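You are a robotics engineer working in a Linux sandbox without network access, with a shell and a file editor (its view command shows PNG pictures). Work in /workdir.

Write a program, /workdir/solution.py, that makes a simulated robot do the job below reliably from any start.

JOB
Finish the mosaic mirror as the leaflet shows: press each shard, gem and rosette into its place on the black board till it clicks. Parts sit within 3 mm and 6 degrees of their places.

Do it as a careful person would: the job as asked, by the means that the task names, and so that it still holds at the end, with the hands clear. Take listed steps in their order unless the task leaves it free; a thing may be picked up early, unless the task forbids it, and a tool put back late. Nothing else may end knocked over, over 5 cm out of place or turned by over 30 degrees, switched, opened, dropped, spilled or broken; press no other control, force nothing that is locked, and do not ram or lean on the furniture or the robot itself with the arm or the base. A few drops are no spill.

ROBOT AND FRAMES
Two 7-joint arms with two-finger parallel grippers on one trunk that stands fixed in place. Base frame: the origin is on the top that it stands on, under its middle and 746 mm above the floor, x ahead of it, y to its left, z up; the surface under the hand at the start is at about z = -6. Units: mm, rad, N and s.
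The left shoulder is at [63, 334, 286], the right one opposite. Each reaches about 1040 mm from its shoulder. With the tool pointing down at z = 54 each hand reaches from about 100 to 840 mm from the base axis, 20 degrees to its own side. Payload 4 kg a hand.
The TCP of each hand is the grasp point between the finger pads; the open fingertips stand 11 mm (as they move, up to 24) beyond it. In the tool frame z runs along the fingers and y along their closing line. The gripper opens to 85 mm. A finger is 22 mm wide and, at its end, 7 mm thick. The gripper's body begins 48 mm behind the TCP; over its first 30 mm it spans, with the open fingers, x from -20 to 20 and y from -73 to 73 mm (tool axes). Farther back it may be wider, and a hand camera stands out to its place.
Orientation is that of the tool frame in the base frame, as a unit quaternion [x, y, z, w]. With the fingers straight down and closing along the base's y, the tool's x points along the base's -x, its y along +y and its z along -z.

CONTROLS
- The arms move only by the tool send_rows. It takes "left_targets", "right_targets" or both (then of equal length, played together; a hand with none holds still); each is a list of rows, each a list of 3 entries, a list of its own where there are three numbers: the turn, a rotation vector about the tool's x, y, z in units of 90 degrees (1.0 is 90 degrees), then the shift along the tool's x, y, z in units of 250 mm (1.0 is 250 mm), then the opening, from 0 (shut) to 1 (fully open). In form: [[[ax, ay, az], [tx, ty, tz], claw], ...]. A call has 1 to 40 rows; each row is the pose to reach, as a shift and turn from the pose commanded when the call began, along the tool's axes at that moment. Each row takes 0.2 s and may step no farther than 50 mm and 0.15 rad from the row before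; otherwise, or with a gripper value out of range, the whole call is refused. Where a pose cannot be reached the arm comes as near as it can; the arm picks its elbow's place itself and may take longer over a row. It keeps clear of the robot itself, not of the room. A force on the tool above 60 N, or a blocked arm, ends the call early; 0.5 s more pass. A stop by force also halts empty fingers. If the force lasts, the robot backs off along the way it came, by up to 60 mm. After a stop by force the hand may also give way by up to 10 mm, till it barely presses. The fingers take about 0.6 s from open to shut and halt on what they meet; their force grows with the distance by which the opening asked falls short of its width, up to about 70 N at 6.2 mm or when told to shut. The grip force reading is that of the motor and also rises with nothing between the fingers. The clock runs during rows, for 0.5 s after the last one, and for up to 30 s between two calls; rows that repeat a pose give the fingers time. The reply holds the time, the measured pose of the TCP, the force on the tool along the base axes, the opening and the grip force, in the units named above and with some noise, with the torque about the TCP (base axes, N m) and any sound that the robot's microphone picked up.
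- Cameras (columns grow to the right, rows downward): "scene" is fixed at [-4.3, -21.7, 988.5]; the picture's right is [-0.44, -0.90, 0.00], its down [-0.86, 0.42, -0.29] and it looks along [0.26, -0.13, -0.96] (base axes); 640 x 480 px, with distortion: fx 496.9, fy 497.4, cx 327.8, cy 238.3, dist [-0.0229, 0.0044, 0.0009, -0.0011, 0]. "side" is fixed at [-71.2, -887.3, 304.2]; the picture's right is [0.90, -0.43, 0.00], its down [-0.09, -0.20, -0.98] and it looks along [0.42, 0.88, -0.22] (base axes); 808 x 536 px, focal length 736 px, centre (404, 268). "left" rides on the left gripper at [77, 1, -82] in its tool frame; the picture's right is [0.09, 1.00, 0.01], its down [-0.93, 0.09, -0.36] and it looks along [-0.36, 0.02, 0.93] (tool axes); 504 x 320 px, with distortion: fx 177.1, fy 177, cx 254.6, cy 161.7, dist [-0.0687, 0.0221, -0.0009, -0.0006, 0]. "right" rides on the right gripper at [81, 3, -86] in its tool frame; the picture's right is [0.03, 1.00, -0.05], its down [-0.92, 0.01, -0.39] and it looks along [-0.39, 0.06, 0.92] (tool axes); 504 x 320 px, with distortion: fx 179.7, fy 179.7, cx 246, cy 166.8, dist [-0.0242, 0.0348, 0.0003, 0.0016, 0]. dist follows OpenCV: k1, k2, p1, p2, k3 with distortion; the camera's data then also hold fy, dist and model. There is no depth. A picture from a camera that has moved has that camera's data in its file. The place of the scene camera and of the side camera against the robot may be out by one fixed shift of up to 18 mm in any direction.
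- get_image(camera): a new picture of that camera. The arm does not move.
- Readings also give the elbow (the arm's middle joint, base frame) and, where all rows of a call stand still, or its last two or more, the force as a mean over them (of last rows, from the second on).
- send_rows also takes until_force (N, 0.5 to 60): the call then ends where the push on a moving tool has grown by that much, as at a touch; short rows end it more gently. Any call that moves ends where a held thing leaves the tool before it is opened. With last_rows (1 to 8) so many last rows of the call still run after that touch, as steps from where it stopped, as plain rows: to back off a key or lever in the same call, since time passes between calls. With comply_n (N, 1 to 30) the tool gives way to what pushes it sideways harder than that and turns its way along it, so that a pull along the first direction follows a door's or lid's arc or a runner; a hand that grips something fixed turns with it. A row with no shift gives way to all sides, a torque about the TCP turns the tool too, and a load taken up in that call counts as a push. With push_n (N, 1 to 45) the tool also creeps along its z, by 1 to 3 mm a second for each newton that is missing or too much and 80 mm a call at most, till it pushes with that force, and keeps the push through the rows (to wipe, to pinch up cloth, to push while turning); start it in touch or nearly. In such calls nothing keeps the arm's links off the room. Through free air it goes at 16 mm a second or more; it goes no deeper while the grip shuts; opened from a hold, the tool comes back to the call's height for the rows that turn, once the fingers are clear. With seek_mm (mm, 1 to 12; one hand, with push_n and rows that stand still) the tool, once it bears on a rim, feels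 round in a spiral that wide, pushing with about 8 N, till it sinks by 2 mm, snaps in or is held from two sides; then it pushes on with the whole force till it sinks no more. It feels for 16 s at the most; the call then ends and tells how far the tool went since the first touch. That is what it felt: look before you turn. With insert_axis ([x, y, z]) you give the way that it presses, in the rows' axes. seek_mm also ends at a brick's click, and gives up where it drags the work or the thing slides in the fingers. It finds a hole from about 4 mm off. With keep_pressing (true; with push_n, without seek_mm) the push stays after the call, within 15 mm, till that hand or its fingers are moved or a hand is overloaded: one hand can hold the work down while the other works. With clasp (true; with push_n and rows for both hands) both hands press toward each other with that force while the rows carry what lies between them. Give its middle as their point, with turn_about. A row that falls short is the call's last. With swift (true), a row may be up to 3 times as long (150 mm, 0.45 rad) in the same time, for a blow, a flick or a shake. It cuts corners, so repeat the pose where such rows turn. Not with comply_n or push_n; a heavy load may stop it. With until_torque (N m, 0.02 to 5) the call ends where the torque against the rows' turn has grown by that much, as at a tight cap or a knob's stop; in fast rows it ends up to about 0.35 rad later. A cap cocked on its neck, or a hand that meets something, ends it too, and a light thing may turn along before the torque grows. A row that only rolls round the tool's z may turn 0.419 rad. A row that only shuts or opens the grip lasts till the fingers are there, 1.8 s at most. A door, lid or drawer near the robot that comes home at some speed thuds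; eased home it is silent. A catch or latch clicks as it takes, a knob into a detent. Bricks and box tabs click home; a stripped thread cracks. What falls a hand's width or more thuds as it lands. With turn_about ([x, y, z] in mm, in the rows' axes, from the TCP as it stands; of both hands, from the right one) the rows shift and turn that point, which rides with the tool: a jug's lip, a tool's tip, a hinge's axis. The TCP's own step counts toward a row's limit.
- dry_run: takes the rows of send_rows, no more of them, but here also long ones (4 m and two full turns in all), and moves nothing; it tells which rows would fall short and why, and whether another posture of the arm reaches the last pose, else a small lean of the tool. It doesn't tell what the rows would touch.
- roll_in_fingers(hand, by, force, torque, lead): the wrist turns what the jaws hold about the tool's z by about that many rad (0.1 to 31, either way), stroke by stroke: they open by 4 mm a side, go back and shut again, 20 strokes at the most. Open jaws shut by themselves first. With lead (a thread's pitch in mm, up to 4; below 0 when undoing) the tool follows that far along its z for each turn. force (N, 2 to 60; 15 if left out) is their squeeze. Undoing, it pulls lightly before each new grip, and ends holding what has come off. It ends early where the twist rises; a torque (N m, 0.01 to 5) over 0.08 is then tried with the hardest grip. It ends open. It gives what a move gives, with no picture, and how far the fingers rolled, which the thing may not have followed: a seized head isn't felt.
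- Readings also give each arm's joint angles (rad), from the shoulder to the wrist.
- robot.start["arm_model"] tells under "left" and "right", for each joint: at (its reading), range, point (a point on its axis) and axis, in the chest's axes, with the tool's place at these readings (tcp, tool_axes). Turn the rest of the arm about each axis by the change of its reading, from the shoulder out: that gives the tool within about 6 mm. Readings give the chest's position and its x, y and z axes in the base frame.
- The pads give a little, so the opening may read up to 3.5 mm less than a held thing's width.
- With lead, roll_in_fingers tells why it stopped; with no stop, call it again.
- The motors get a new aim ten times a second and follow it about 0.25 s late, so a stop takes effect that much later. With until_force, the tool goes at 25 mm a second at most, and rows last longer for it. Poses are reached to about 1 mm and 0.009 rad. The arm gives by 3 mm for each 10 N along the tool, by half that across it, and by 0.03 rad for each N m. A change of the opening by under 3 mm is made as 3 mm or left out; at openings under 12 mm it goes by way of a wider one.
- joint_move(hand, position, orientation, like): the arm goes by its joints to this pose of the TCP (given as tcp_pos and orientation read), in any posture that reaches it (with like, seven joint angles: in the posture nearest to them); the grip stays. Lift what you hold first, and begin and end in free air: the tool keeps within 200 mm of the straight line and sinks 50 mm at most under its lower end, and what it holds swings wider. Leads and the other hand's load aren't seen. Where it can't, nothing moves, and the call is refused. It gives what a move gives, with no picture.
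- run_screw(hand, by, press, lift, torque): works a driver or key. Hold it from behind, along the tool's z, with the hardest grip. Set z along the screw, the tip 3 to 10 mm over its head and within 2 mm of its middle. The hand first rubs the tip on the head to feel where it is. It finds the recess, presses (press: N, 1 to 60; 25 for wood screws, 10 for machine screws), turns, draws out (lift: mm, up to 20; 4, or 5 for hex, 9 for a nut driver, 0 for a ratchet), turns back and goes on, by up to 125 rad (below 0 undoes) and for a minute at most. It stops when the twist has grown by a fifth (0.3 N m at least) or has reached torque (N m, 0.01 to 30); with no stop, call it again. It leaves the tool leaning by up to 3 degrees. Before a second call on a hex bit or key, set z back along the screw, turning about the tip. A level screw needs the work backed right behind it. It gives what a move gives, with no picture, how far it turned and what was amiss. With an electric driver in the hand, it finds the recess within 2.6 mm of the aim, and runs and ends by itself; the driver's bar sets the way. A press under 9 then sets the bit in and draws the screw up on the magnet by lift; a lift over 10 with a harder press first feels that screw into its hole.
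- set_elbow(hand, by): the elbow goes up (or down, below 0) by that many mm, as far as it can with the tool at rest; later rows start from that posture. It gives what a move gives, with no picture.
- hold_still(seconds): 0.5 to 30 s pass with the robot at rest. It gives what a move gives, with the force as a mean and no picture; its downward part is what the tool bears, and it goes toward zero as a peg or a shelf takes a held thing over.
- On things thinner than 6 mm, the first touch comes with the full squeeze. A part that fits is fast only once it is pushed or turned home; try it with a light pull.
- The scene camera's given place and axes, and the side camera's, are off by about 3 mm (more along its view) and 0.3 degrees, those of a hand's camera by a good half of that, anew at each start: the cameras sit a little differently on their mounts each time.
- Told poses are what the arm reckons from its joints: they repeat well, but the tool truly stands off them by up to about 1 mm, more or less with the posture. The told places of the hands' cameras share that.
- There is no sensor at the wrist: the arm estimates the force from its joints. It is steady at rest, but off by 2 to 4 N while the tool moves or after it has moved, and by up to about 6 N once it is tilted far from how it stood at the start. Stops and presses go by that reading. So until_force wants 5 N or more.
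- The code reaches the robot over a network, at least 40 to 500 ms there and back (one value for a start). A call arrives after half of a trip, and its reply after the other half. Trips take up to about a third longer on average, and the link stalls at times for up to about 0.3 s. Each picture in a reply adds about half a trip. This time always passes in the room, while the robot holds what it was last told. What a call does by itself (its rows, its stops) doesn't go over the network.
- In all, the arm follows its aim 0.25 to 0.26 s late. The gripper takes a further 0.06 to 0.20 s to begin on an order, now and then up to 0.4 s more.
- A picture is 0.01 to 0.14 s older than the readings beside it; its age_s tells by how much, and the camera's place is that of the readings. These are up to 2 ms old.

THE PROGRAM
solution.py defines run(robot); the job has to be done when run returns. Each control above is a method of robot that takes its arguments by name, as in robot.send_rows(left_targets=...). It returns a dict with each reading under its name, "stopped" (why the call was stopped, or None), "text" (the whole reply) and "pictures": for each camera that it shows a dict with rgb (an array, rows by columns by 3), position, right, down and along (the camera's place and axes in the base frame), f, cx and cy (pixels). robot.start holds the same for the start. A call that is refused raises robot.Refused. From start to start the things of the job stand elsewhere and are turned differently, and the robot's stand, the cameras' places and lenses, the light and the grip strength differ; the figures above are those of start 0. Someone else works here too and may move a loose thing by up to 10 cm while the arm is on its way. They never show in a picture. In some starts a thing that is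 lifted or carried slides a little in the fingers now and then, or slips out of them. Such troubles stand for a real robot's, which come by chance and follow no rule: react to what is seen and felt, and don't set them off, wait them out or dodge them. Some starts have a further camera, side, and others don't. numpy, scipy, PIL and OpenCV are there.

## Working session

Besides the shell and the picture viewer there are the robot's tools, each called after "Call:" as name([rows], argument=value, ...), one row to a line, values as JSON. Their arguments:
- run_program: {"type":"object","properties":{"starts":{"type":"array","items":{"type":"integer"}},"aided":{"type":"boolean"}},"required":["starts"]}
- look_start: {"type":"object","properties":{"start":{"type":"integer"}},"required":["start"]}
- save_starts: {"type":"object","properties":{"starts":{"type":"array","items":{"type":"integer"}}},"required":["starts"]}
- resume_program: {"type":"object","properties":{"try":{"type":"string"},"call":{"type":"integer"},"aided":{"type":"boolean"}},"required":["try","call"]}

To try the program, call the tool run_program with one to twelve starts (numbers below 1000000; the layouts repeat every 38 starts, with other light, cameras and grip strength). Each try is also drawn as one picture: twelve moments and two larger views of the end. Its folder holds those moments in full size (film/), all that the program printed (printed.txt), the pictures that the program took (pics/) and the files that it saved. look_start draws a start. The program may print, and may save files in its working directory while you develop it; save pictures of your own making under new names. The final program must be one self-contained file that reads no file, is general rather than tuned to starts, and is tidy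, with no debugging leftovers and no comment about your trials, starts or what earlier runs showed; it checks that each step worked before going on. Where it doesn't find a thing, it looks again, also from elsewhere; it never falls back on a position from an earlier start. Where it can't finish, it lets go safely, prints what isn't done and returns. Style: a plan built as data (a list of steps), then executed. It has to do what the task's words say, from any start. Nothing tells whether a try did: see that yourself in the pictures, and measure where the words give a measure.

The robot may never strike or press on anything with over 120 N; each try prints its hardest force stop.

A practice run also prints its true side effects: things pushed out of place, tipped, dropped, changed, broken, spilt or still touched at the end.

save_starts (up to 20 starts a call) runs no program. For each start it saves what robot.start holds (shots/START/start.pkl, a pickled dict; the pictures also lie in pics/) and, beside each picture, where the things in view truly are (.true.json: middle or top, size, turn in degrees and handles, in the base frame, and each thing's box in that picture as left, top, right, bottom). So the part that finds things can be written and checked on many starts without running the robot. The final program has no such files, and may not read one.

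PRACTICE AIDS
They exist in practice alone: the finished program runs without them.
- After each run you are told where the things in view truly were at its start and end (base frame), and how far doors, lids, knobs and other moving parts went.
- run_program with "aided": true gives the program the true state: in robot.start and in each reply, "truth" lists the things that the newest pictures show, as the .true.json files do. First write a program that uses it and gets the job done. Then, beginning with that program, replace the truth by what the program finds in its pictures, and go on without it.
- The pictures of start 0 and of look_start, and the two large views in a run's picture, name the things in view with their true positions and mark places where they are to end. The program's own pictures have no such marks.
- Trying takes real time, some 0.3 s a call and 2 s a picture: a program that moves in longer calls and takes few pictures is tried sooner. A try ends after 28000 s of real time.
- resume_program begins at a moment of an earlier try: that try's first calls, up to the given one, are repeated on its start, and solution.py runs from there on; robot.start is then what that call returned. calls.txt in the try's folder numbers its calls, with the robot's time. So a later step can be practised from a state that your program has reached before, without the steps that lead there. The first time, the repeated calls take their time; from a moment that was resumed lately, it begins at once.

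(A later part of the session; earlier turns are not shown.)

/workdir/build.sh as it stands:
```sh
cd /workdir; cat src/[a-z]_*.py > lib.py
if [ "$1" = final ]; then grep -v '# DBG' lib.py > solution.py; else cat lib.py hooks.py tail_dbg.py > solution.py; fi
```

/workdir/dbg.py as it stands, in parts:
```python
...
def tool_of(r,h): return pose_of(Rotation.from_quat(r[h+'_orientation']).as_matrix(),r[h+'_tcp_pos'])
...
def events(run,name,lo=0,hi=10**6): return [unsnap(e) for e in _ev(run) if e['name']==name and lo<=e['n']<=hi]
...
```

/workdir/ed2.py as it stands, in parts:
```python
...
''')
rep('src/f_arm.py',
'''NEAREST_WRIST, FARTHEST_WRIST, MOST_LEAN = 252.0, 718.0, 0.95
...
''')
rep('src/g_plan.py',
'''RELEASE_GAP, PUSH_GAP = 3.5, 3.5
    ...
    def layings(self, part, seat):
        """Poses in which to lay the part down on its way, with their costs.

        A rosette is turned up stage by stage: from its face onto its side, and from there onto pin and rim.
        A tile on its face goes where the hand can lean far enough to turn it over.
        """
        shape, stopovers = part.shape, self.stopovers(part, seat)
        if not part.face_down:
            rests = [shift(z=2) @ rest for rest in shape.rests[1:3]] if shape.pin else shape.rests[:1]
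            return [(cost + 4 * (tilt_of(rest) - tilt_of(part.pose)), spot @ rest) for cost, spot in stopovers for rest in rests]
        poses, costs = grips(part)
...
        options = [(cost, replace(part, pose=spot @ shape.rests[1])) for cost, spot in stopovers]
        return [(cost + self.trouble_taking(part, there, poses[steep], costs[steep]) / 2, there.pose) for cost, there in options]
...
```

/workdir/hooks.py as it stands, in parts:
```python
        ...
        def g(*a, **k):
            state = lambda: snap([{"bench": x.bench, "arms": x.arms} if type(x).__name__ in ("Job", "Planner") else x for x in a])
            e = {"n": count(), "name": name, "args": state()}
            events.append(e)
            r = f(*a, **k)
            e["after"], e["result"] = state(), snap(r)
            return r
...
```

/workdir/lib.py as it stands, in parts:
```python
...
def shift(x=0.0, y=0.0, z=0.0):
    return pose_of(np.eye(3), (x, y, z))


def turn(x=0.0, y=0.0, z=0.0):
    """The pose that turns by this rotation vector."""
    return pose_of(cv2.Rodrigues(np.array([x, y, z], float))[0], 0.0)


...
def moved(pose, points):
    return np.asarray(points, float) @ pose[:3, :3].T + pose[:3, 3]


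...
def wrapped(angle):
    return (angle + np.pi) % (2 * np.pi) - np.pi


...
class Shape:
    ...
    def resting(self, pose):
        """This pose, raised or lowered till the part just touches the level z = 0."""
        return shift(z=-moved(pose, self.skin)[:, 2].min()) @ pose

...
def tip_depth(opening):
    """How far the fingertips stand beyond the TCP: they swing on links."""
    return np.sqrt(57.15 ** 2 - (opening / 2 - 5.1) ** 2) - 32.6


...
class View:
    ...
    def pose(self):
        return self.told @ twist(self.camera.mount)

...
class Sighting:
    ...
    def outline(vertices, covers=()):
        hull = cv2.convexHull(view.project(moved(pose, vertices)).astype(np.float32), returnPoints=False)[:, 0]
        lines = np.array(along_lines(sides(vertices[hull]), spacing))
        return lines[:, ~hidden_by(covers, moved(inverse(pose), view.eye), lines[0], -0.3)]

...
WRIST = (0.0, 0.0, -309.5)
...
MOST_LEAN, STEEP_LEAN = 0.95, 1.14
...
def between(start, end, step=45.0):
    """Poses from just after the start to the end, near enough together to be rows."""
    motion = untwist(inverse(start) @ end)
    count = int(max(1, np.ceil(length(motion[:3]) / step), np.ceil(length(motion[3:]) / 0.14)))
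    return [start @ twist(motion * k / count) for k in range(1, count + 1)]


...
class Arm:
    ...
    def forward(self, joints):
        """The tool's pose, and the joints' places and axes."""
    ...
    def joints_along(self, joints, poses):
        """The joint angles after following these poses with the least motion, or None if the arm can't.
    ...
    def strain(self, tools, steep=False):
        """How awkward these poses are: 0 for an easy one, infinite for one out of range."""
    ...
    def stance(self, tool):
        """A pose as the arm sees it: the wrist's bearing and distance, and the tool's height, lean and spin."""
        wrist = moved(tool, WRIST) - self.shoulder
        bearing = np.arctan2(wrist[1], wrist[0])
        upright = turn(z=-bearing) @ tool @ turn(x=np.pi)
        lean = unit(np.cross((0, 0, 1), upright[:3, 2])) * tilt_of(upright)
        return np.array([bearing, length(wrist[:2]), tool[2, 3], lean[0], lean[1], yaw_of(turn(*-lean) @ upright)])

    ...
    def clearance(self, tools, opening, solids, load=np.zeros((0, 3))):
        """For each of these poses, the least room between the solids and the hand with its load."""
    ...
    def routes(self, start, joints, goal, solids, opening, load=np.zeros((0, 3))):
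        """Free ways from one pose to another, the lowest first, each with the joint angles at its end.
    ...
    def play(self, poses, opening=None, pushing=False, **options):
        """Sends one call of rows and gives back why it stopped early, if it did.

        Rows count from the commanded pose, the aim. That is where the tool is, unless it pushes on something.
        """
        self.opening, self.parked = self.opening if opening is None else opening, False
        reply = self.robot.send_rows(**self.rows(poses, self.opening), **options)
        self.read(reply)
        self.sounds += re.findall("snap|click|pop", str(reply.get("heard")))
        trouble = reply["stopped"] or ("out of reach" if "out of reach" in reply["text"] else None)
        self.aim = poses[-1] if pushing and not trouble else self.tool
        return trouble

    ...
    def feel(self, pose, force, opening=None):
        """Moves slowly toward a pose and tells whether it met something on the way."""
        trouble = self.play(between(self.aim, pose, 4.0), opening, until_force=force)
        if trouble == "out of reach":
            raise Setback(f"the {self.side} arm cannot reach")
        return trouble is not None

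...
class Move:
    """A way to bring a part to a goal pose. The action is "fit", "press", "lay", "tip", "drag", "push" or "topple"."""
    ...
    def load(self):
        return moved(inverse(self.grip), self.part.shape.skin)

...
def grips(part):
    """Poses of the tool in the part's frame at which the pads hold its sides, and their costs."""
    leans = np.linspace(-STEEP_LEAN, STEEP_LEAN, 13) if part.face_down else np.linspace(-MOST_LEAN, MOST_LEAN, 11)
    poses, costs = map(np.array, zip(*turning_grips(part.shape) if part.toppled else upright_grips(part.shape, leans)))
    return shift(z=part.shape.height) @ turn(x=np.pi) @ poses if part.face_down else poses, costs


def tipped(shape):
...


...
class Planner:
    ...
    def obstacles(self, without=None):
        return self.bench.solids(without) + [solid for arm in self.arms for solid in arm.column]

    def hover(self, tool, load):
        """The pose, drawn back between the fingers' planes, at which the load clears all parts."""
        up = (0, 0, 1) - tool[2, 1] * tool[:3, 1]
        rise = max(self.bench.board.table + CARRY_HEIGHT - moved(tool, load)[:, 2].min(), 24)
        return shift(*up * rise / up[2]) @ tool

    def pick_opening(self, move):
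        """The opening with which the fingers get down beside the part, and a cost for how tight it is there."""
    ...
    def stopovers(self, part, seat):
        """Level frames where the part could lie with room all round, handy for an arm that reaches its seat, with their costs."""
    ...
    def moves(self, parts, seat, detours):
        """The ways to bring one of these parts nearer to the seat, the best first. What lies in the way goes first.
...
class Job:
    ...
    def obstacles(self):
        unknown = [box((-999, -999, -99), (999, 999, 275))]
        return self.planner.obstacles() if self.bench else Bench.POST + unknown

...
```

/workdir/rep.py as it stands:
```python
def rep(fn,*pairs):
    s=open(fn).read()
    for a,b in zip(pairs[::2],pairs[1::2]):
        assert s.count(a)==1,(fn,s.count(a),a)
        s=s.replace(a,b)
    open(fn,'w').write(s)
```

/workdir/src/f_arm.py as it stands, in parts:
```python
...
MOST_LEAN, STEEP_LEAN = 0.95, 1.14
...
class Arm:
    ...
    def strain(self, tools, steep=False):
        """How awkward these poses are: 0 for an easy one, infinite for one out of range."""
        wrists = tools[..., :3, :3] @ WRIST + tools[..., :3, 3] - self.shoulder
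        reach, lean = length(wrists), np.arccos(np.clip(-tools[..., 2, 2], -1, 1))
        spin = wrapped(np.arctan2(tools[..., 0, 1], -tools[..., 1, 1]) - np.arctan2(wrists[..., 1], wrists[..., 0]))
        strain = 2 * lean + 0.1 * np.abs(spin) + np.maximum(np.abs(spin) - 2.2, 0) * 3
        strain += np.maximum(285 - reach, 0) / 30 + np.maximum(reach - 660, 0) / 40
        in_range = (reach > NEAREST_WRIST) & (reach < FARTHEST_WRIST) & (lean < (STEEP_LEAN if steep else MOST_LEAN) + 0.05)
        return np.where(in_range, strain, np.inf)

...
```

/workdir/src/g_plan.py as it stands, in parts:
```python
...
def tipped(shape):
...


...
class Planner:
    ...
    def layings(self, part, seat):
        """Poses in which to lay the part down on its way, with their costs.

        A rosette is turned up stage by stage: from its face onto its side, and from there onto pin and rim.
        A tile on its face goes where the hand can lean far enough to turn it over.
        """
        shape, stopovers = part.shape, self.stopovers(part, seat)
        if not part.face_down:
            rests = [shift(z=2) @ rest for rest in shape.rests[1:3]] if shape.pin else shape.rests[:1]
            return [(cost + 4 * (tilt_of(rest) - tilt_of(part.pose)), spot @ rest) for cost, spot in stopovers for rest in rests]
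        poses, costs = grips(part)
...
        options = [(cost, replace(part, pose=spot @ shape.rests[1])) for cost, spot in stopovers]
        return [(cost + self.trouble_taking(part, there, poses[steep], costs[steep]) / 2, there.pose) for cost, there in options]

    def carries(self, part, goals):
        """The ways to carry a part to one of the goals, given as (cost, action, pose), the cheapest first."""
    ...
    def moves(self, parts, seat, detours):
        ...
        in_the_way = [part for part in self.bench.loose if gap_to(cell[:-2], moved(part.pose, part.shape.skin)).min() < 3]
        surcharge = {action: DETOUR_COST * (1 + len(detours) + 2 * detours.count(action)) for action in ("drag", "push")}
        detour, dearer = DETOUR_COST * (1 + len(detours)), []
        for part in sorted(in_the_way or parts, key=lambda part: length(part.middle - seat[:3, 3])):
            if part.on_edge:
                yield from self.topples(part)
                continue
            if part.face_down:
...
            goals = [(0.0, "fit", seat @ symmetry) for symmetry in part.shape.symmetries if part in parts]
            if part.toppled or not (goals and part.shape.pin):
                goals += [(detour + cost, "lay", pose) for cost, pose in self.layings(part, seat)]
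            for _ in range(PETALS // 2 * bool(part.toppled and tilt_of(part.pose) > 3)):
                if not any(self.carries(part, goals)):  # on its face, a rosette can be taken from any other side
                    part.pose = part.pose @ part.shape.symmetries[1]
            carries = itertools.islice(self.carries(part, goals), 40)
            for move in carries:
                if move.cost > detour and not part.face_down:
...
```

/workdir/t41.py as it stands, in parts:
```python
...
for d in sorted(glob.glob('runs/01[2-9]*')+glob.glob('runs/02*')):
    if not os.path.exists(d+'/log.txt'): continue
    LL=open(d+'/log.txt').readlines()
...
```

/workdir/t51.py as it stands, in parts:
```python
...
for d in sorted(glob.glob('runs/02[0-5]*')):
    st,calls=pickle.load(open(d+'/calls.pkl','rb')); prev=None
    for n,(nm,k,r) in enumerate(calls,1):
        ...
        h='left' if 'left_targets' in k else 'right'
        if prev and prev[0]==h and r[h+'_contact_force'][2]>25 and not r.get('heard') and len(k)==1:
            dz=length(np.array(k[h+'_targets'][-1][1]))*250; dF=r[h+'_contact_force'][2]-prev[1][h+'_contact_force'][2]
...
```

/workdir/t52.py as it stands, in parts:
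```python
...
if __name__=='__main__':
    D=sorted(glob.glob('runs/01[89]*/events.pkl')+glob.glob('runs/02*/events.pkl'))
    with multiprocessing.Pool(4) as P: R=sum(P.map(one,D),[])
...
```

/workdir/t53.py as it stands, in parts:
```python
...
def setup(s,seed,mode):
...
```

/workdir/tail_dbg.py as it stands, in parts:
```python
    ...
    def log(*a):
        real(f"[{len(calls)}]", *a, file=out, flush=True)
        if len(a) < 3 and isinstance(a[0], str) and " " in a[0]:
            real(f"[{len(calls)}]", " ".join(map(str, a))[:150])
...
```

```bash
cd /workdir; time timeout 560 python t53.py 3 edge
```

```text
0 1s teal [ 236. -100.   28.] t1.57; topple/l l0.00 c0; fit/l l0.00 c1
1 1s yellow [168. 198.  27.] t1.57; topple/r l0.00 c0; fit/r l0.00 c1
2 1s gem [264. 201.  33.] t1.57; topple/r l0.00 c0; fit/r l0.00 c1
3 1s red [277. 113.  32.] t1.57; topple/l l0.00 c0; fit/r l0.00 c1
4 1s orange [ 264. -271.   26.] t1.57; topple/l l0.00 c0; fit/l lnan c1
5 1s blue [ 357. -116.   26.] t1.57; topple/r lnan c0; fit/r l0.10 c1
6 1s gem [407. -23.  21.] t1.57; topple/r l0.00 c0; fit/l l0.00 c1
7 1s gem [ 565. -259.   11.] t1.57; topple/r l0.00 c0; fit/r l0.00 c0
8 1s purple [ 476. -161.   29.] t1.57; topple/l l0.00 c0; fit/r l0.00 c1
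9 1s green [387. 237.  22.] t1.57; topple/r l0.00 c0; fit/l l0.00 c1
10 1s pink [376. 218.  28.] t1.57; topple/l l0.00 c0; fit/l l0.00 c1
11 1s blue [517.  23.  12.] t1.57; topple/r l0.00 c0; fit/r l0.00 c1
12 2s teal [ 181. -325.   24.] t1.57; topple/l l0.80 c2; fit/l l0.57 c10
13 3s blue [428.  67.  14.] t1.57; topple/l l0.00 c0; push/r l0.00 c17; fit/r l0.00 c1
14 1s red [224. 247.  37.] t1.57; topple/r l0.00 c0; fit/r l0.00 c2
15 1s purple [ 294. -190.   32.] t1.57; topple/l l0.00 c0; fit/l l0.00 c5
16 1s teal [297. -74.  31.] t1.57; topple/l l0.00 c0; fit/l l0.00 c1
17 1s yellow [320. 131.  37.] t1.57; topple/r l0.00 c0; fit/l l0.00 c1
18 1s pink [290. 206.  39.] t1.57; topple/l l0.00 c0; fit/r l0.00 c1
19 1s gem [ 326. -478.   35.] t1.57; topple/r l0.00 c0; fit/r l0.19 c2
20 1s yellow [335. 343.  25.] t1.57; topple/l l0.00 c0; fit/l l0.00 c2
21 1s blue [417. -62.  48.] t1.57; topple/r l0.00 c0; fit/r l0.42 c2
22 1s teal [ 303. -291.   18.] t1.57; topple/l l0.00 c0; fit/l l0.00 c1
23 1s gem [445. 121.  24.] t1.57; topple/r l0.00 c0; fit/l l0.42 c2
24 1s red [290. 138.  26.] t1.57; topple/r l0.00 c0; fit/r l0.00 c1
25 1s teal [ 249. -340.   25.] t1.57; topple/l l0.00 c1; fit/l l0.19 c2
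26 1s yellow [ 210. -290.   34.] t1.57; topple/l l0.00 c0; fit/l l0.00 c2
27 1s blue [ 533. -282.    8.] t1.57; topple/r l0.00 c0; fit/r l0.38 c5
28 1s yellow [334. 139.  28.] t1.57; topple/r l0.00 c0; fit/l l0.00 c1
29 1s purple [226. 155.  25.] t1.57; topple/r l0.00 c0; fit/r l0.00 c1
30 1s green [ 377. -390.   35.] t1.57; topple/r l0.00 c0; fit/r l0.19 c5
31 1s pink [283. 201.  38.] t1.57; topple/l l0.00 c0; fit/r l0.00 c1
32 4s red [153. -12.  19.] t1.57; topple/r l0.00 c0; lay/l l0.54 c17; fit/l l0.00 c1
33 0s blue [ 484. -324.   23.] t1.57; topple/r l0.00 c0; fit/r l0.00 c1
34 1s purple [257. -31.  26.] t1.57; topple/l l0.00 c0; fit/l l0.35 c2
35 1s pink [ 336. -183.   30.] t1.57; topple/l l0.00 c0; fit/l l0.07 c1
36 1s blue [ 352. -276.   23.] t1.57; topple/r l0.00 c0; fit/l l0.00 c3
37 1s blue [ 332. -171.   21.] t1.57; topple/r l0.00 c0; fit/l l0.05 c1/workdir/t53.py:39: RuntimeWarning: invalid value encountered in arccos
  o.append(f'{m.action}/{m.arm.side[0]} l{np.arccos(-m.pick[2,2]):.2f}'+(f' n{n}' if n else '')+f' c{m.cost:.0f}')
/workdir/t53.py:39: RuntimeWarning: invalid value encountered in arccos
  o.append(f'{m.action}/{m.arm.side[0]} l{np.arccos(-m.pick[2,2]):.2f}'+(f' n{n}' if n else '')+f' c{m.cost:.0f}')

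real	0m18.956s
user	0m33.390s
sys	0m2.699s
```

```bash
cd /workdir; python - <<'EOF'
from rep import rep
rep('src/g_plan.py','steep = poses[:, 2, 0] > np.sin(STEEP_LEAN) - 0.01','steep = -poses[:, 2, 0] > np.sin(STEEP_LEAN) - 0.01')
EOF
sh build.sh; time timeout 280 python t53.py 1 down 2>&1| grep -v "t[23]\.[0-9]*; tip/. l[0-9.]*\( n.\)\? c[0-9]*; fit[^;]*$" ; echo; timeout 280 python t53.py 2 down 2>&1 | grep -v "t[23]\.[0-9]*; tip/. l[0-9.]*\( n.\)\? c[0-9]*; fit[^;]*$"
```

```text
1 19s blue [363. -92.  22.] t3.05; lay/l l0.09 n8 c9; lay/l l0.00 n8 c14; lay/l l0.00 n8 c19; lay/l l0.00 n8 c24; lay/l l0.00 n8 c29; lay/l l0.00 n8 c34; !!LOOP
3 1s green [ 358. -430.   20.] t3.14; lay/r l0.00 n2 c10; tip/r l1.14 c10; fit/l l0.00 c1
6 23s green [ 250. -501.   13.] t3.14; lay/r l0.00 c10; lay/r l0.00 n60 c15; lay/r l0.00 n60 c20; lay/r l0.00 n60 c25; lay/r l0.00 n60 c30; lay/r l0.00 n60 c35; !!LOOP
8 13s teal [379. -48.  23.] t3.04; lay/r l0.10 n6 c10; lay/r l0.00 c15; lay/r l0.00 c20; lay/r l0.00 c25; lay/r l0.00 c30; lay/r l0.00 c35; !!LOOP
10 12s green [ 291. -257.   15.] t3.14; tip/r l1.14 n56 c12; fit/r l0.00 c2
14 3s pink [ 366. -220.   15.] t3.14; lay/r l0.00 c10; tip/r l1.14 n3 c11; fit/l l0.00 c1
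16 2s yellow [ 386. -164.   16.] t3.10; lay/l l0.04 c10; tip/l l1.14 c10; fit/r l0.00 c1
17 3s pink [ 346. -303.   16.] t3.14; lay/r l0.00 c9; tip/r l0.95 n21 c12; fit/l l0.57 c12
18 2s blue [ 352. -137.   20.] t3.09; lay/r l0.05 c10; tip/r l1.14 n1 c11; fit/r l0.00 c1
22 2s gem [412. 179.   9.] t3.14; lay/l l0.00 c9; tip/r l1.14 n1 c10; fit/l l0.00 c1
23 11s teal [ 302. -334.   20.] t3.14; lay/l l0.19 n13 c11; lay/r l0.00 n3 c15; lay/r l0.00 c20; lay/r l0.00 c25; lay/r l0.00 c30; lay/r l0.00 c35; !!LOOP
26 15s blue [460. 171.  14.] t3.14; lay/l l0.00 c9; lay/l l0.00 n4 c14; lay/l l0.00 n4 c19; lay/l l0.00 n4 c24; lay/l l0.00 n4 c29; lay/l l0.00 n4 c34; !!LOOP
30 4s orange [ 174. -290.   14.] t2.88; lay/r l0.78 n60 c18; tip/r l0.95 n3 c9; fit/r l0.00 c1
35 20s red [252.  76.  13.] t3.14; tip/l l1.14 n53 c12; fit/r l0.00 c1
36 8s gem [397. 175.  14.] t3.14; lay/l l0.00 c9; lay/l l0.00 c14; lay/l l0.00 c19; lay/l l0.00 c24; lay/l l0.00 c29; lay/l l0.00 c34; !!LOOP
37 1s red [187. 266.  11.] t3.14; lay/r l0.00 c10; tip/r l0.95 n1 c10; fit/r l0.00 c1

5 3s green [ 348. -278.   11.] t3.14; lay/r l0.00 c9; tip/l l1.14 n2 c11; fit/l l0.00 c1
6 5s green [ 202. -510.   13.] t3.14; tip/r l1.14 n10 c11; fit/l l0.00 n1 c1
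8 8s gem [327. 265.  19.] t3.14; lay/r l0.00 c9; lay/r l0.00 c14; lay/r l0.00 c19; lay/r l0.00 c24; lay/r l0.00 c29; lay/r l0.00 c34; !!LOOP
9 2s orange [155. -85.  -1.] t3.14; tip/l l1.14 n26 c12; fit/r l0.00 c2
10 3s yellow [305.  53.  18.] t3.08; lay/l l0.06 c11; tip/r l1.14 n40 c11; fit/l l0.00 c1
11 2s pink [ 330. -199.   17.] t3.04; tip/r l0.89 n22 c10; fit/r l0.00 c1
13 4s pink [311.  76.  21.] t3.03; lay/l l0.11 c10; tip/r l1.14 n5 c10; fit/r l0.19 n6 c3
14 2s teal [330.  35.  22.] t3.14; lay/r l0.00 c10; tip/r l1.14 c11; fit/l l0.00 c1
16 19s gem [ 319. -138.   30.] t3.14; tip/l l0.95 n7 c9; drag/r l0.42 n108 c13; fit/l l0.00 c1
18 1s green [ 296. -192.   18.] t3.11; tip/r l1.12 n12 c13; fit/l l0.00 c1
20 31s orange [ 200. -153.   16.] t2.83; lay/l l0.32 n60 c10; lay/r l0.00 n60 c15; tip/r l0.95 n1 c10; fit/l l0.19 n7 c3
21 2s blue [419. 106.  18.] t3.09; lay/l l0.05 c10; tip/l l1.14 c11; fit/l l0.00 c1
25 8s gem [242. -17.  19.] t3.02; lay/r l0.12 c10; lay/r l0.00 c15; lay/r l0.00 c20; lay/r l0.00 c25; lay/r l0.00 c30; lay/r l0.00 c35; !!LOOP
26 1s gem [364. 118.  14.] t3.14; lay/l l0.00 c9; tip/r l1.14 c10; fit/l l0.00 c1
27 18s red [253. 135.  10.] t3.14; lay/l l0.00 n60 c10; tip/l l1.14 c10; fit/r l0.00 c1
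30 2s green [ 316. -241.   22.] t2.98; tip/l l0.95 n20 c10; fit/r l0.00 c1
31 2s yellow [294.  48.  19.] t3.02; tip/l l0.91 n17 c10; fit/r l0.00 c1
32 2s purple [ 246. -151.   25.] t3.10; lay/l l0.04 c10; tip/l l1.14 c10; fit/l l0.00 c1
34 76s red [230.  43.  12.] t3.14; lay/l l0.00 c10; lay/l l0.00 n60 c15; lay/l l0.00 n60 c20; lay/l l0.00 n60 c25; lay/l l0.00 n60 c30; lay/l l0.00 n60 c35; !!LOOP
35 4s purple [ 329. -316.   15.] t2.96; lay/r l0.18 c11; lay/l l0.00 n11 c15; tip/l l1.14 c11; fit/l l0.00 c1
36 2s green [348. 230.  14.] t3.14; lay/l l0.00 c10; tip/r l1.14 n1 c12; fit/l l0.00 c1
37 6s orange [428. 245.  11.] t3.14; lay/l l0.00 c10; lay/r l0.00 n60 c15; tip/r l1.14 c10; fit/r l0.00 c1
real	1m22.218s
user	2m29.172s
sys	0m1.630s
```

```bash
cd /workdir; cat > t54.py <<'EOF'
from t53 import *
for s,seed in ((8,1),(36,1),(1,1),(6,1),(34,2)):
    B,pl,arms,p,seat=setup(s,seed,'down')
    m=next(m for m in pl.moves([p],seat,[]) if m.action=='lay'); p.pose=m.goal
    print('---',s,p.shape.kind,p.middle, [a.bracket[:3,3].round() for a in arms])
    poses,costs=grips(p); so=pl.stopovers(p,seat); print([x[1][:3,3].round() for x in so[::8]])
    goals=[spot@end for c,spot in so for end in tipped(p.shape)]
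    for arm in arms:
        st=arm.strain(p.pose@poses,True)
        for k in range(len(poses)):
            if abs(poses[k,2,0])>.8 and st[k]<np.inf:
                ok=[g for g in goals if arm.strain(g@poses[k],True)<np.inf]
                mv=Move(0,'tip',arm,p,poses[k],p.pose)
                cl=[arm.clearance(g@poses[k],p.shape.width,pl.obstacles(p))[0] for g in ok]
                cl2=[arm.clearance(g@poses[k],mv.release,pl.obstacles(p))[0] for g in ok]
                print(arm.side,k,'camup',-poses[k,2,0].round(2),'open',pl.pick_opening(mv)[0] is not None,arm.clearance(mv.pick,p.shape.width,pl.obstacles(p)).round(1),'goals',len(ok),np.round(max(cl,default=-99),1),np.round(max(cl2,default=-99),1), any(arm.routes(arm.aim,arm.joints,pl.hover(mv.pick,mv.load),pl.obstacles(),50)))
EOF
timeout 500 python t54.py | cut -c1-170 | awk '/^---/{n=0} {n++; if(n<22)print}'
```

```text
--- 8 teal [171.1  139.61   6.7 ] [array([ 80.,   5., -86.]), array([ 77.,  -4., -87.])]
[array([170., 140.,  -1.]), array([490., 140.,  -1.]), array([170.,  60.,  -1.]), array([490.,  20.,  -1.]), array([410., 320.,  11.])]
left 0 camup -0.91 open False [-33.9] goals 30 11.7 14.7 False
left 1 camup -0.91 open False [-30.4] goals 29 11.7 14.7 False
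left 2 camup -0.91 open False [-33.9] goals 31 6.3 9.4 False
left 3 camup -0.91 open False [-30.4] goals 29 6.4 9.4 False
left 4 camup -0.91 open False [-33.9] goals 32 0.3 3.3 False
left 5 camup -0.91 open False [-30.4] goals 31 0.3 3.3 False
left 6 camup -0.91 open False [-33.9] goals 33 -5.8 -2.8 False
left 7 camup -0.91 open False [-30.4] goals 33 -5.8 -2.7 False
left 8 camup -0.91 open False [-33.9] goals 33 -9.2 -6.1 False
left 9 camup -0.91 open False [-30.4] goals 33 -9.1 -6.1 False
left 10 camup -0.81 open False [-23.9] goals 30 13.0 15.2 True
left 11 camup -0.81 open False [-20.3] goals 30 11.9 14.0 True
left 12 camup -0.81 open False [-23.9] goals 30 7.7 9.9 True
left 13 camup -0.81 open False [-20.3] goals 30 6.5 8.7 True
left 14 camup -0.81 open False [-23.9] goals 30 1.6 3.8 True
left 15 camup -0.81 open False [-20.3] goals 30 0.4 2.6 True
left 16 camup -0.81 open False [-23.9] goals 30 -4.5 -2.3 True
left 17 camup -0.81 open False [-20.3] goals 30 -5.6 -3.4 True
left 18 camup -0.81 open False [-23.4] goals 30 -7.8 -5.6 True
--- 36 gem [ 290.   -220.     13.94] [array([ 75.,   5., -80.]), array([ 73.,  -4., -81.])]
[array([ 290., -220.,    7.]), array([ 210., -220.,    7.]), array([ 150., -120.,   -4.]), array([170., -20.,  -4.]), array([ 250., -280.,    7.])]
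left 66 camup 0.81 open True [3.] goals 24 -26.4 -26.4 True
left 67 camup 0.81 open True [4.8] goals 24 -26.9 -26.9 True
left 68 camup 0.81 open True [3.] goals 24 -22.6 -22.6 True
left 69 camup 0.81 open True [4.8] goals 24 -23.1 -23.1 True
left 70 camup 0.81 open True [3.] goals 24 -18.8 -18.8 True
left 71 camup 0.81 open True [4.8] goals 24 -19.3 -19.3 True
left 72 camup 0.91 open True [3.] goals 26 -2.7 -2.4 True
left 73 camup 0.91 open True [4.8] goals 26 -4.5 -4.5 True
left 74 camup 0.91 open True [3.] goals 26 -4.5 -4.5 True
left 75 camup 0.91 open True [4.8] goals 26 -5.5 -5.5 True
left 76 camup 0.91 open True [3.] goals 26 -4.1 -4.1 True
left 77 camup 0.91 open True [4.8] goals 26 -4.0 -4.0 True
left 78 camup -0.91 open False [-27.6] goals 26 -2.7 -0.2 False
left 79 camup -0.91 open False [-28.6] goals 26 -2.6 -0.1 False
left 80 camup -0.91 open False [-27.6] goals 26 1.1 3.7 False
left 81 camup -0.91 open False [-28.6] goals 26 1.2 3.7 False
left 82 camup -0.91 open False [-27.6] goals 26 4.9 7.5 False
left 83 camup -0.91 open False [-28.6] goals 26 5.0 7.5 False
left 84 camup -0.81 open False [-9.2] goals 24 -1.8 0.0 True
--- 1 blue [ 368.56 -178.98   18.27] [array([ 77.,  -1., -81.]), array([ 79.,  -3., -83.])]
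[array([ 370., -180.,   11.]), array([ 290., -180.,   11.]), array([190., -20.,  -1.]), array([190.,  60.,  -1.]), array([ 330., -240.,   11.])]
left 0 camup -0.91 open False [-24.9] goals 27 9.7 12.5 False
left 1 camup -0.91 open False [-28.2] goals 27 9.7 12.5 False
left 2 camup -0.91 open False [-24.9] goals 27 5.8 8.6 False
left 3 camup -0.91 open False [-28.2] goals 27 5.8 8.6 False
left 4 camup -0.91 open False [-24.9] goals 27 -0.3 2.5 False
left 5 camup -0.91 open False [-28.2] goals 27 -0.3 2.5 False
left 6 camup -0.91 open False [-24.9] goals 27 -6.3 -3.5 False
left 7 camup -0.91 open False [-28.2] goals 27 -6.4 -3.6 False
left 8 camup -0.91 open False [-24.9] goals 27 -12.3 -9.5 False
left 9 camup -0.91 open False [-28.2] goals 27 -12.4 -9.6 False
left 10 camup -0.81 open False [-9.8] goals 24 10.8 12.9 True
left 11 camup -0.81 open False [-6.5] goals 24 9.9 11.9 True
left 12 camup -0.81 open False [-9.8] goals 24 6.9 8.9 True
left 13 camup -0.81 open False [-6.5] goals 24 6.0 8.0 True
left 14 camup -0.81 open False [-9.8] goals 24 0.8 2.9 True
left 15 camup -0.81 open False [-6.5] goals 24 -0.1 1.9 True
left 16 camup -0.81 open False [-9.8] goals 24 -5.2 -3.2 True
left 17 camup -0.81 open False [-6.5] goals 24 -6.2 -4.2 True
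left 18 camup -0.81 open False [-9.8] goals 24 -11.2 -9.2 True
--- 6 green [276.37  44.78  12.51] [array([ 77.,  -6., -80.]), array([ 76.,  -6., -81.])]
[array([270.,  40.,   5.]), array([330.,  80.,   5.]), array([150.,  60.,  -7.]), array([150., 140.,  -7.]), array([170., 220.,  -7.])]
left 0 camup -0.91 open False [-25.7] goals 29 21.0 21.0 False
left 1 camup -0.91 open False [-28.4] goals 30 21.0 21.0 False
left 2 camup -0.91 open False [-21.] goals 29 21.0 21.0 False
left 3 camup -0.91 open False [-22.6] goals 30 21.0 21.0 False
left 4 camup -0.91 open False [-24.8] goals 29 21.0 21.0 False
left 5 camup -0.91 open False [-23.8] goals 30 21.0 21.0 False
left 6 camup -0.91 open False [-27.6] goals 29 16.1 19.0 False
left 7 camup -0.91 open False [-27.1] goals 30 16.1 19.0 True
left 8 camup -0.91 open False [-27.6] goals 29 10.5 13.4 False
left 9 camup -0.91 open False [-27.1] goals 30 10.5 13.4 True
left 10 camup -0.81 open False [-9.2] goals 30 21.0 21.0 True
left 11 camup -0.81 open False [-5.8] goals 30 21.0 21.0 True
left 12 camup -0.81 open False [-9.4] goals 30 21.0 21.0 True
left 13 camup -0.81 open False [-7.6] goals 30 21.0 21.0 True
left 14 camup -0.81 open False [-9.2] goals 30 21.0 21.0 True
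left 15 camup -0.81 open False [-6.9] goals 30 21.0 21.0 True
left 16 camup -0.81 open False [-9.2] goals 30 17.3 19.4 True
left 17 camup -0.81 open False [-5.8] goals 30 16.4 18.5 True
left 18 camup -0.81 open False [-9.2] goals 30 11.7 13.8 True
--- 34 red [ 148.72 -201.82   -0.27] [array([ 83.,  -6., -86.]), array([ 81.,  -1., -83.])]
[array([ 150., -200.,   -8.]), array([ 150., -120.,   -8.]), array([150., -40.,  -8.]), array([530., 140.,  -8.]), array([530., 220.,  -8.])]
left 0 camup -0.91 open False [-35.8] goals 32 21.0 21.0 False
left 1 camup -0.91 open False [-32.3] goals 31 21.0 21.0 False
left 2 camup -0.91 open False [-35.8] goals 32 21.0 21.0 False
left 3 camup -0.91 open False [-32.3] goals 31 21.0 21.0 False
left 4 camup -0.91 open False [-35.8] goals 32 21.0 21.0 False
left 5 camup -0.91 open False [-32.3] goals 32 21.0 21.0 False
left 6 camup -0.91 open False [-35.8] goals 32 21.0 21.0 False
left 7 camup -0.91 open False [-32.3] goals 32 21.0 21.0 False
left 8 camup -0.91 open False [-35.8] goals 32 15.2 18.1 False
left 9 camup -0.91 open False [-32.3] goals 32 15.2 18.2 False
left 10 camup -0.91 open False [-35.8] goals 33 9.1 12.1 False
left 11 camup -0.91 open False [-32.3] goals 32 9.2 12.1 False
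left 12 camup -0.91 open False [-35.8] goals 33 6.8 9.8 False
left 13 camup -0.91 open False [-32.3] goals 32 6.9 9.8 False
left 14 camup -0.81 open False [-9.8] goals 28 21.0 21.0 False
left 15 camup -0.81 open False [-6.3] goals 27 21.0 21.0 False
left 16 camup -0.81 open False [-9.8] goals 28 21.0 21.0 False
left 17 camup -0.81 open False [-6.3] goals 27 21.0 21.0 False
left 18 camup -0.81 open False [-9.8] goals 28 21.0 21.0 False
```

```bash
cd /workdir; cat > t54.py <<'EOF'
from t53 import *
from collections import Counter
for s,seed in ((6,1),(34,2),(37,2),(20,2)):
    B,pl,arms,p,seat=setup(s,seed,'down')
    m=next(m for m in pl.moves([p],seat,[]) if m.action=='lay'); p.pose=m.goal
    print('---',s,p.shape.kind,p.middle)
    C=Counter()
    for m in itertools.islice(pl.moves([p],seat,['lay']),60):
        arm=m.arm; over=pl.hover(m.pick,m.load)
        r=next(arm.routes(arm.aim,arm.joints,over,pl.obstacles(),m.opening),None)
        r0=next(arm.routes(arm.aim,arm.joints,over,[],m.opening),None)
        lib.LOWEST_ELBOW=0; r1=next(arm.routes(arm.aim,arm.joints,over,pl.obstacles(),m.opening),None); lib.LOWEST_ELBOW=365
        C[arm.side,tuple((moved(m.pick,WRIST)/30).round()*30),r is not None,'noobst',r0 is not None,'lowelbow',r1 and round(arm.forward(r1[1])[1][3,2],-1)]+=1
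    for k,v in C.items(): print(str(k).replace('np.float64',''),v)
EOF
timeout 500 python t54.py | cut -c1-170
```

```text
--- 6 green [276.37  44.78  12.51]
('left', ((60.0), (-150.0), (150.0)), True, 'noobst', True, 'lowelbow', (470.0)) 17
('left', ((60.0), (-180.0), (150.0)), True, 'noobst', True, 'lowelbow', (460.0)) 36
('left', ((60.0), (-180.0), (150.0)), True, 'noobst', True, 'lowelbow', (470.0)) 7
--- 34 red [ 148.72 -201.82   -0.27]
('left', ((-150.0), (-210.0), (150.0)), False, 'noobst', True, 'lowelbow', None) 53
('right', ((-150.0), (-210.0), (150.0)), False, 'noobst', False, 'lowelbow', None) 3
('right', ((-150.0), (-210.0), (150.0)), False, 'noobst', True, 'lowelbow', None) 4
--- 37 orange [372.65 240.15  11.18]
('right', ((180.0), (30.0), (150.0)), True, 'noobst', True, 'lowelbow', (470.0)) 8
('left', ((180.0), (30.0), (150.0)), True, 'noobst', True, 'lowelbow', (440.0)) 16
('right', ((150.0), (30.0), (150.0)), True, 'noobst', True, 'lowelbow', (470.0)) 10
('left', ((150.0), (30.0), (150.0)), True, 'noobst', True, 'lowelbow', (440.0)) 24
('left', ((180.0), (30.0), (150.0)), True, 'noobst', True, 'lowelbow', (450.0)) 2
--- 20 orange [147.21 -40.16   4.71]
('left', ((360.0), (150.0), (150.0)), True, 'noobst', True, 'lowelbow', (420.0)) 20
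('left', ((360.0), (150.0), (210.0)), True, 'noobst', True, 'lowelbow', (480.0)) 5
('left', ((360.0), (180.0), (150.0)), True, 'noobst', True, 'lowelbow', (420.0)) 15
('left', ((360.0), (150.0), (210.0)), True, 'noobst', True, 'lowelbow', (490.0)) 4
('left', ((360.0), (180.0), (150.0)), True, 'noobst', True, 'lowelbow', (430.0)) 16
```

```bash
cd /workdir; ls runs/024_start129691 runs/024_start129691/film | head -40
```

```text
runs/024_start129691:
calls.pkl
calls.txt
events.pkl
film
film.png
log.txt
pics
printed.txt
solution.py

runs/024_start129691/film:
00_0s.png
01_36s.png
02_68s.png
03_115s.png
04_197s.png
05_247s.png
06_329s.png
07_420s.png
08_578s.png
09_804s.png
10_895s.png
11_1022s.png
```

View /workdir/start0/pics/000_scene.png

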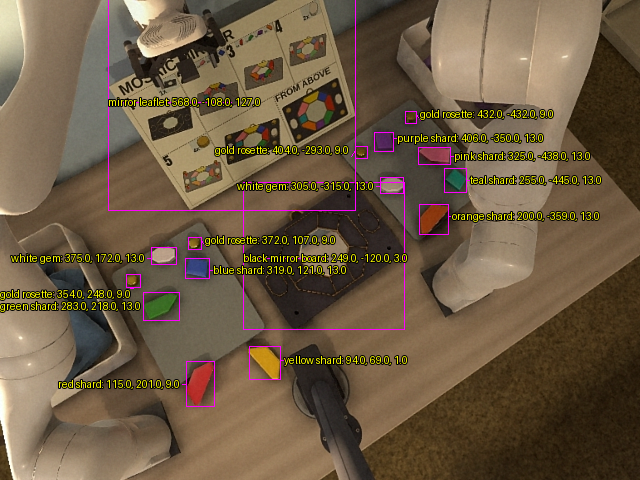

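```bash
cd /workdir; cat > t54.py <<'EOF'
from t53 import *
from collections import Counter
for s,seed in ((6,1),(37,2),(20,2),(27,2)):
    B,pl,arms,p,seat=setup(s,seed,'down')
    if s!=27: m=next(m for m in pl.moves([p],seat,[]) if m.action=='lay'); p.pose=m.goal
    print('---',s,p.shape.kind,p.middle)
    for m in itertools.islice(pl.moves([p],seat,['lay']),0,60,12):
        arm=m.arm; over=pl.hover(m.pick,m.load); og=pl.hover(m.place,m.load)
        r=next(arm.routes(arm.aim,arm.joints,over,pl.obstacles(),m.opening),None)
        if r is None: print('nopick',arm.side,arm.stance(over),arm.clearance(over,m.opening,pl.obstacles())); continue
        a=next(arm.routes(over,r[1],og,pl.obstacles(p),m.opening,m.load),None)
        a0=next(arm.routes(over,r[1],og,[],m.opening,m.load),None)
        print(arm.side,a is not None,a0 is not None,arm.clearance(og,m.opening,pl.obstacles(p),m.load),'down',arm.joints_along(r[1],between(over,m.pick)) is not None,arm.stance(over),arm.stance(og),r[1])
print(arms[0].limits)
EOF
timeout 500 python t54.py | cut -c1-220
```

```text
--- 6 green [276.37  44.78  12.51]
left True True [21.] down False [ -1.55 490.29  57.84   0.82   0.79   2.34] [ -1.19 565.51  73.75   0.35   0.88  -0.38] [ 1.35  1.13 -0.32  1.66  0.9   1.6  -3.03]
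left False False [21.] down False [ -1.56 495.17  57.84   0.81   0.8    2.35] [ -1.19 568.74  79.83   0.35   0.88  -0.38] [ 1.35  1.14 -0.33  1.64  0.9   1.61 -3.03]
left True True [21.] down False [ -1.55 491.6   61.2    0.82   0.79   2.34] [ -0.08 259.84  73.73  -0.72   0.62   0.87] [ 1.34  1.13 -0.33  1.66  0.9   1.61 -3.03]
left True True [21.] down False [ -1.57 500.09  57.84   0.81   0.81   2.36] [ -1.34 432.54  85.91   0.81   0.5   -1.02] [ 1.37  1.14 -0.33  1.62  0.89  1.62 -3.03]
left True True [8.5] down False [ -1.57 500.09  57.84   0.81   0.81   2.36] [ -1.37 441.31  85.91   0.19   0.93  -0.21] [ 1.37  1.14 -0.33  1.62  0.89  1.62 -3.03]
--- 37 orange [372.65 240.15  11.18]
right True True [21.] down True [  1.29 380.22  56.61  -0.55  -1.    -0.5 ] [  0.79 565.73  75.7    0.95  -0.    -1.57] [ 0.94  1.13 -0.48  2.03  2.62  1.3  -2.72]
left True True [16.56] down True [ -1.23 313.73  59.94   1.03   0.49   2.02] [ -0.19 481.69  75.65  -0.18   0.93   0.19] [ 0.77  1.2  -0.62  2.24  1.33  1.65  2.8 ]
left True True [21.] down True [ -1.23 313.73  59.94   1.03   0.49   2.02] [ -1.09 296.15  75.65   0.91   0.28  -1.27] [ 0.77  1.2  -0.62  2.24  1.33  1.65  2.8 ]
left True True [21.] down True [ -1.25 315.99  56.61   1.02   0.51   2.03] [ -0.58 479.52  81.78   0.2    0.93  -0.21] [ 0.78  1.21 -0.62  2.23  1.33  1.65  2.79]
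left True True [21.] down True [ -1.25 315.99  56.61   1.02   0.51   2.03] [  0.17 488.57  81.78  -0.55   0.77   0.62] [ 0.78  1.21 -0.62  2.23  1.33  1.65  2.79]
--- 20 orange [147.21 -40.16   4.71]
left True True [21.] down True [ -0.51 337.53  61.4   -1.1    0.31  -1.84] [ -1.3  485.03  82.27   0.25   0.92  -0.27] [-0.04  1.26 -0.76  2.17 -0.79  0.46  2.72]
left True True [20.18] down True [ -0.51 337.53  61.4   -1.1    0.31  -1.84] [ -0.67 327.52  82.27  -0.94   0.11   1.45] [-0.04  1.26 -0.76  2.17 -0.79  0.46  2.72]
left True True [21.] down True [ -0.53 335.72  61.4   -1.1    0.28  -1.82] [ -1.24 405.22  76.2    0.3    0.9   -0.33] [-0.03  1.27 -0.78  2.17 -0.81  0.44  2.73]
left True True [21.] down True [ -0.49 340.03  64.97  -1.09   0.33  -1.87] [ -1.25 415.65  88.26   0.3    0.9   -0.32] [-0.05  1.24 -0.75  2.16 -0.76  0.49  2.7 ]
left True True [17.99] down True [ -0.49 340.03  64.97  -1.09   0.33  -1.87] [ -0.84 498.91  88.26  -0.7    0.64   0.84] [-0.05  1.24 -0.75  2.16 -0.76  0.49  2.7 ]
--- 27 red [252.93 134.76  10.19]
nopick right [  1.68 547.35  62.22  -0.87   0.39   1.15] [11.31]
nopick right [  1.68 547.35  62.22  -0.87   0.39   1.15] [11.31]
nopick right [  1.66 544.21  59.02  -0.87   0.37   1.17] [13.73]
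nopick right [  1.66 544.55  62.22  -0.87   0.38   1.16] [13.47]
nopick right [  1.67 547.01  59.02  -0.87   0.38   1.15] [11.57]
[[-3.05 -2.2  -3.05  0.03 -3.05 -2.04 -3.05]
 [ 3.05  2.2   3.05  2.53  3.05  2.04  3.05]]
```

```bash
cd /workdir; cat > ed3.py <<'EOF'
from rep import rep
rep('src/f_arm.py',
'''        spin = wrapped(np.arctan2(tools[..., 0, 1], -tools[..., 1, 1]) - np.arctan2(wrists[..., 1], wrists[..., 0]))
''','''        bearing = np.arctan2(wrists[..., 1], wrists[..., 0])
        spin = wrapped(np.arctan2(tools[..., 0, 1], -tools[..., 1, 1]) - bearing)
''',
'''np.maximum(np.abs(spin) - 2.2, 0) * 3
''','''np.maximum(np.abs(spin) - 2.2, 0) * 3 + np.maximum(np.abs(bearing) - 1, 0) * 20 * steep
''')
rep('src/g_plan.py',
'''    """A tile that is raised on either of its ends, to where the hand can bring it from face down and it falls face up."""
    ends = [(shape.outline[:, 0].min(), -1), (shape.outline[:, 0].max(), 1)]
    return [shape.resting(shift(x) @ turn(y=side * (np.pi - STEEP_LEAN - MOST_LEAN)) @ shift(-x)) for x, side in ends]
''','''    """Poses of a tile on either of its ends, to which the hand can turn it from face down and from which it falls face up."""
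    ends = [(shape.outline[:, 0].min(), -1), (shape.outline[:, 0].max(), 1)]
    return [shape.resting(shift(x) @ turn(y=side * (np.pi - STEEP_LEAN - MOST_LEAN)) @ shift(-x)) for x, side in ends]


def varied(moves):
    """The moves, without those whose hand is turned as in several earlier ones."""
    counts = Counter()
    for move in moves:
        begin, end = ((move.arm, *pose[:3, :3].round(1).flat) for pose in (move.pick, move.place))
        if counts[begin] < 6 and not counts[begin, end]:
            counts.update([begin, (begin, end)])
            yield move
''',
'''                goals = [(cost, "tip", spot @ end) for cost, spot in self.stopovers(part, seat) for end in tipped(part.shape)]
                yield from itertools.islice(self.carries(part, goals), 60)
''','''                places = itertools.product(self.stopovers(part, seat), (0, 5, 10), tipped(part.shape))
                yield from varied(self.carries(part, [(cost + z / 2, "tip", spot @ shift(z=z) @ end) for (cost, spot), z, end in places]))
''')
EOF
python ed3.py; sh build.sh; time timeout 280 python t53.py 1 down 2>&1| grep -v "t[23]\.[0-9]*; tip/. l[0-9.]*\( n.\)\? c[0-9]*; fit[^;]*$" ; echo; timeout 280 python t53.py 2 down 2>&1 | grep -v "t[23]\.[0-9]*; tip/. l[0-9.]*\( n.\)\? c[0-9]*; fit[^;]*$"
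```

```text
3 3s green [ 358. -430.   20.] t3.14; lay/r l0.19 n5 c11; tip/r l0.95 n4 c11; fit/l l0.00 c1
6 1s green [ 250. -501.   13.] t3.14; lay/r l0.00 c11; tip/r l1.14 c11; fit/r l0.00 c1
14 5s pink [ 366. -220.   15.] t3.14; lay/r l0.19 n6 c11; tip/r l1.14 n8 c18; fit/r l0.19 c2
16 2s yellow [ 386. -164.   16.] t3.10; lay/l l0.41 c13; tip/l l1.14 n1 c12; fit/l l0.00 c1
18 2s blue [ 352. -137.   20.] t3.09; lay/r l0.05 c10; tip/r l1.14 n1 c12; fit/l l0.00 c1
22 2s gem [412. 179.   9.] t3.14; lay/l l0.00 c11; tip/l l1.14 n3 c18; fit/l l0.00 c1
23 4s teal [ 302. -334.   20.] t3.14; lay/r l0.38 n6 c13; tip/r l1.14 c16; fit/r l0.00 c2
26 35s blue [460. 171.  14.] t3.14; lay/l l0.19 c12; lay/l l0.38 n9 c17; lay/l l0.38 n9 c22; lay/l l0.38 n9 c27; lay/l l0.38 n9 c32; lay/l l0.38 n9 c37; !!LOOP
27 2s green [ 382. -361.   10.] t3.14; tip/l l0.95 n11 c19; fit/l l0.00 c3
36 2s gem [397. 175.  14.] t3.14; lay/r l0.00 c10; tip/r l1.14 c15; fit/l l0.00 c1
37 4s red [187. 266.  11.] t3.14; lay/l l0.57 c13; tip/r l0.95 n13 c15; fit/l l0.00 c1

5 3s green [ 348. -278.   11.] t3.14; lay/r l0.00 c9; tip/r l1.14 n2 c11; fit/l l0.00 c1
10 2s yellow [305.  53.  18.] t3.08; lay/l l0.06 c11; tip/r l1.14 n10 c12; fit/l l0.00 c1
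13 2s pink [311.  76.  21.] t3.03; lay/l l0.11 n2 c10; tip/r l1.14 n4 c11; fit/r l0.00 c1
14 1s teal [330.  35.  22.] t3.14; lay/l l0.00 c11; tip/l l1.14 c12; fit/l l0.00 c1
15 2s gem [291. 154.  17.] t3.14; lay/l l0.00 n6 c9; tip/r l1.14 n1 c14; fit/l l0.00 c1
21 4s blue [419. 106.  18.] t3.09; lay/r l0.05 c11; tip/r l1.14 n3 c22; fit/l l0.00 c1
26 3s gem [364. 118.  14.] t3.14; lay/l l0.00 c9; tip/l l1.14 n3 c19; fit/l l0.00 c1
27 4s red [253. 135.  10.] t3.14; tip/r l0.95 n12 c15; fit/r l0.00 c1
32 3s purple [ 246. -151.   25.] t3.10; lay/r l0.04 c11; tip/r l1.14 c15; fit/l l0.03 c1
35 3s purple [ 329. -316.   15.] t2.96; lay/r l0.18 c11; tip/l l1.14 n3 c19; fit/l l0.00 c1
36 4s green [348. 230.  14.] t3.14; lay/l l0.19 c11; tip/l l1.14 n5 c17; fit/l l0.00 c1
37 3s orange [428. 245.  11.] t3.14; lay/l l0.00 n5 c10; tip/r l1.14 n3 c11; fit/l l0.00 c1
real	0m50.920s
user	1m22.449s
sys	0m1.097s
```

```bash
cd /workdir; cat > t55.py <<'EOF'
from dbg import *
import os
for d in sorted(glob.glob('runs/01[7-9]*')+glob.glob('runs/02*')):
    if not os.path.exists(d+'/log.txt'): continue
    L=[l for l in open(d+'/log.txt') if '==' in l and ' press ' in l]
    if not L: continue
    st,calls=pickle.load(open(d+'/calls.pkl','rb')); o=[]
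    for l in L[:14]:
        n=int(l[1:l.index(']')]); h=l.split()[4]
        i=next(i for i in range(n,len(calls)) if 'until_force' in calls[i][1])
        b=events(d.split('/')[1],'moves',n-12,n)[-1]['args'][0]['bench'].board
        T=tool_of(calls[i][2],h); low=moved(T,[(x,y,tip_depth(0)) for x in(-11,11) for y in(-7.5,7.5)])[:,2].min()
        top=(14.5 if 'ros' in l else 16)*b.scale
        F=[]; 
        for c in calls[i+1:i+12]:
            if c[0]!='send_rows': break
            F.append(str(round(c[2][h+'_contact_force'][2]))+('S' if c[2].get('heard') else '')+('!' if c[2]['stopped'] else ''))
        o.append(f"{l.split()[2][:3]} h{low-b.pose[2,3]-top:.1f} "+','.join(F[:-2]))
    print(d[5:],' | '.join(o))
EOF
timeout 550 python t55.py
```

```text
018_start75 ora h0.3 
019_start317803 pin h1.8 23,39S | ora h1.4 22,38S
019_start708929 tea h1.7 19S
019_start78740 pin h1.6 21S
019_start947735 pin h1.4 22,38S | gre h1.7 32,50S | gem h1.5 22,40S
020_start472893 pin h1.3 20,39S | yel h1.3 19,34S | blu h1.6 22,43S | red h1.3 18,32S
021_start35480 ros h1.8 19S
024_start129691 tea h1.3 18,37,47S | pin h1.6 26,46S | yel h1.1 15,30,42S | blu h10.0 3,18,32,43S | red h1.1 17,32,41,46S | gre h1.0 19,35,45S | pur h1.2 19,37,44S | ora h1.8 27,49S
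024_start773609 tea h1.4 21S
025_start701988 ora h1.9 29,52,57 | ora h1.9 30,51,56 | ora h2.0 21,39,50,53,54 | ora h1.8 22,42,49,53,54 | ora h1.6 22,42,50,53,54 | ora h1.5 21,38,50,53,55 | ora h2.4 22,42,50,53,54 | ora h2.1 21,41,49,52,54 | ora h1.7 20,38,50,55 | ora h2.0 21,41,49,54,56,3 | ora h2.5 21,40,52,53,56 | ora h1.5 22,41,50,54 | ora h1.5 22,40,52,53,56 | ora h1.5 20,38,50,54,56,0
```

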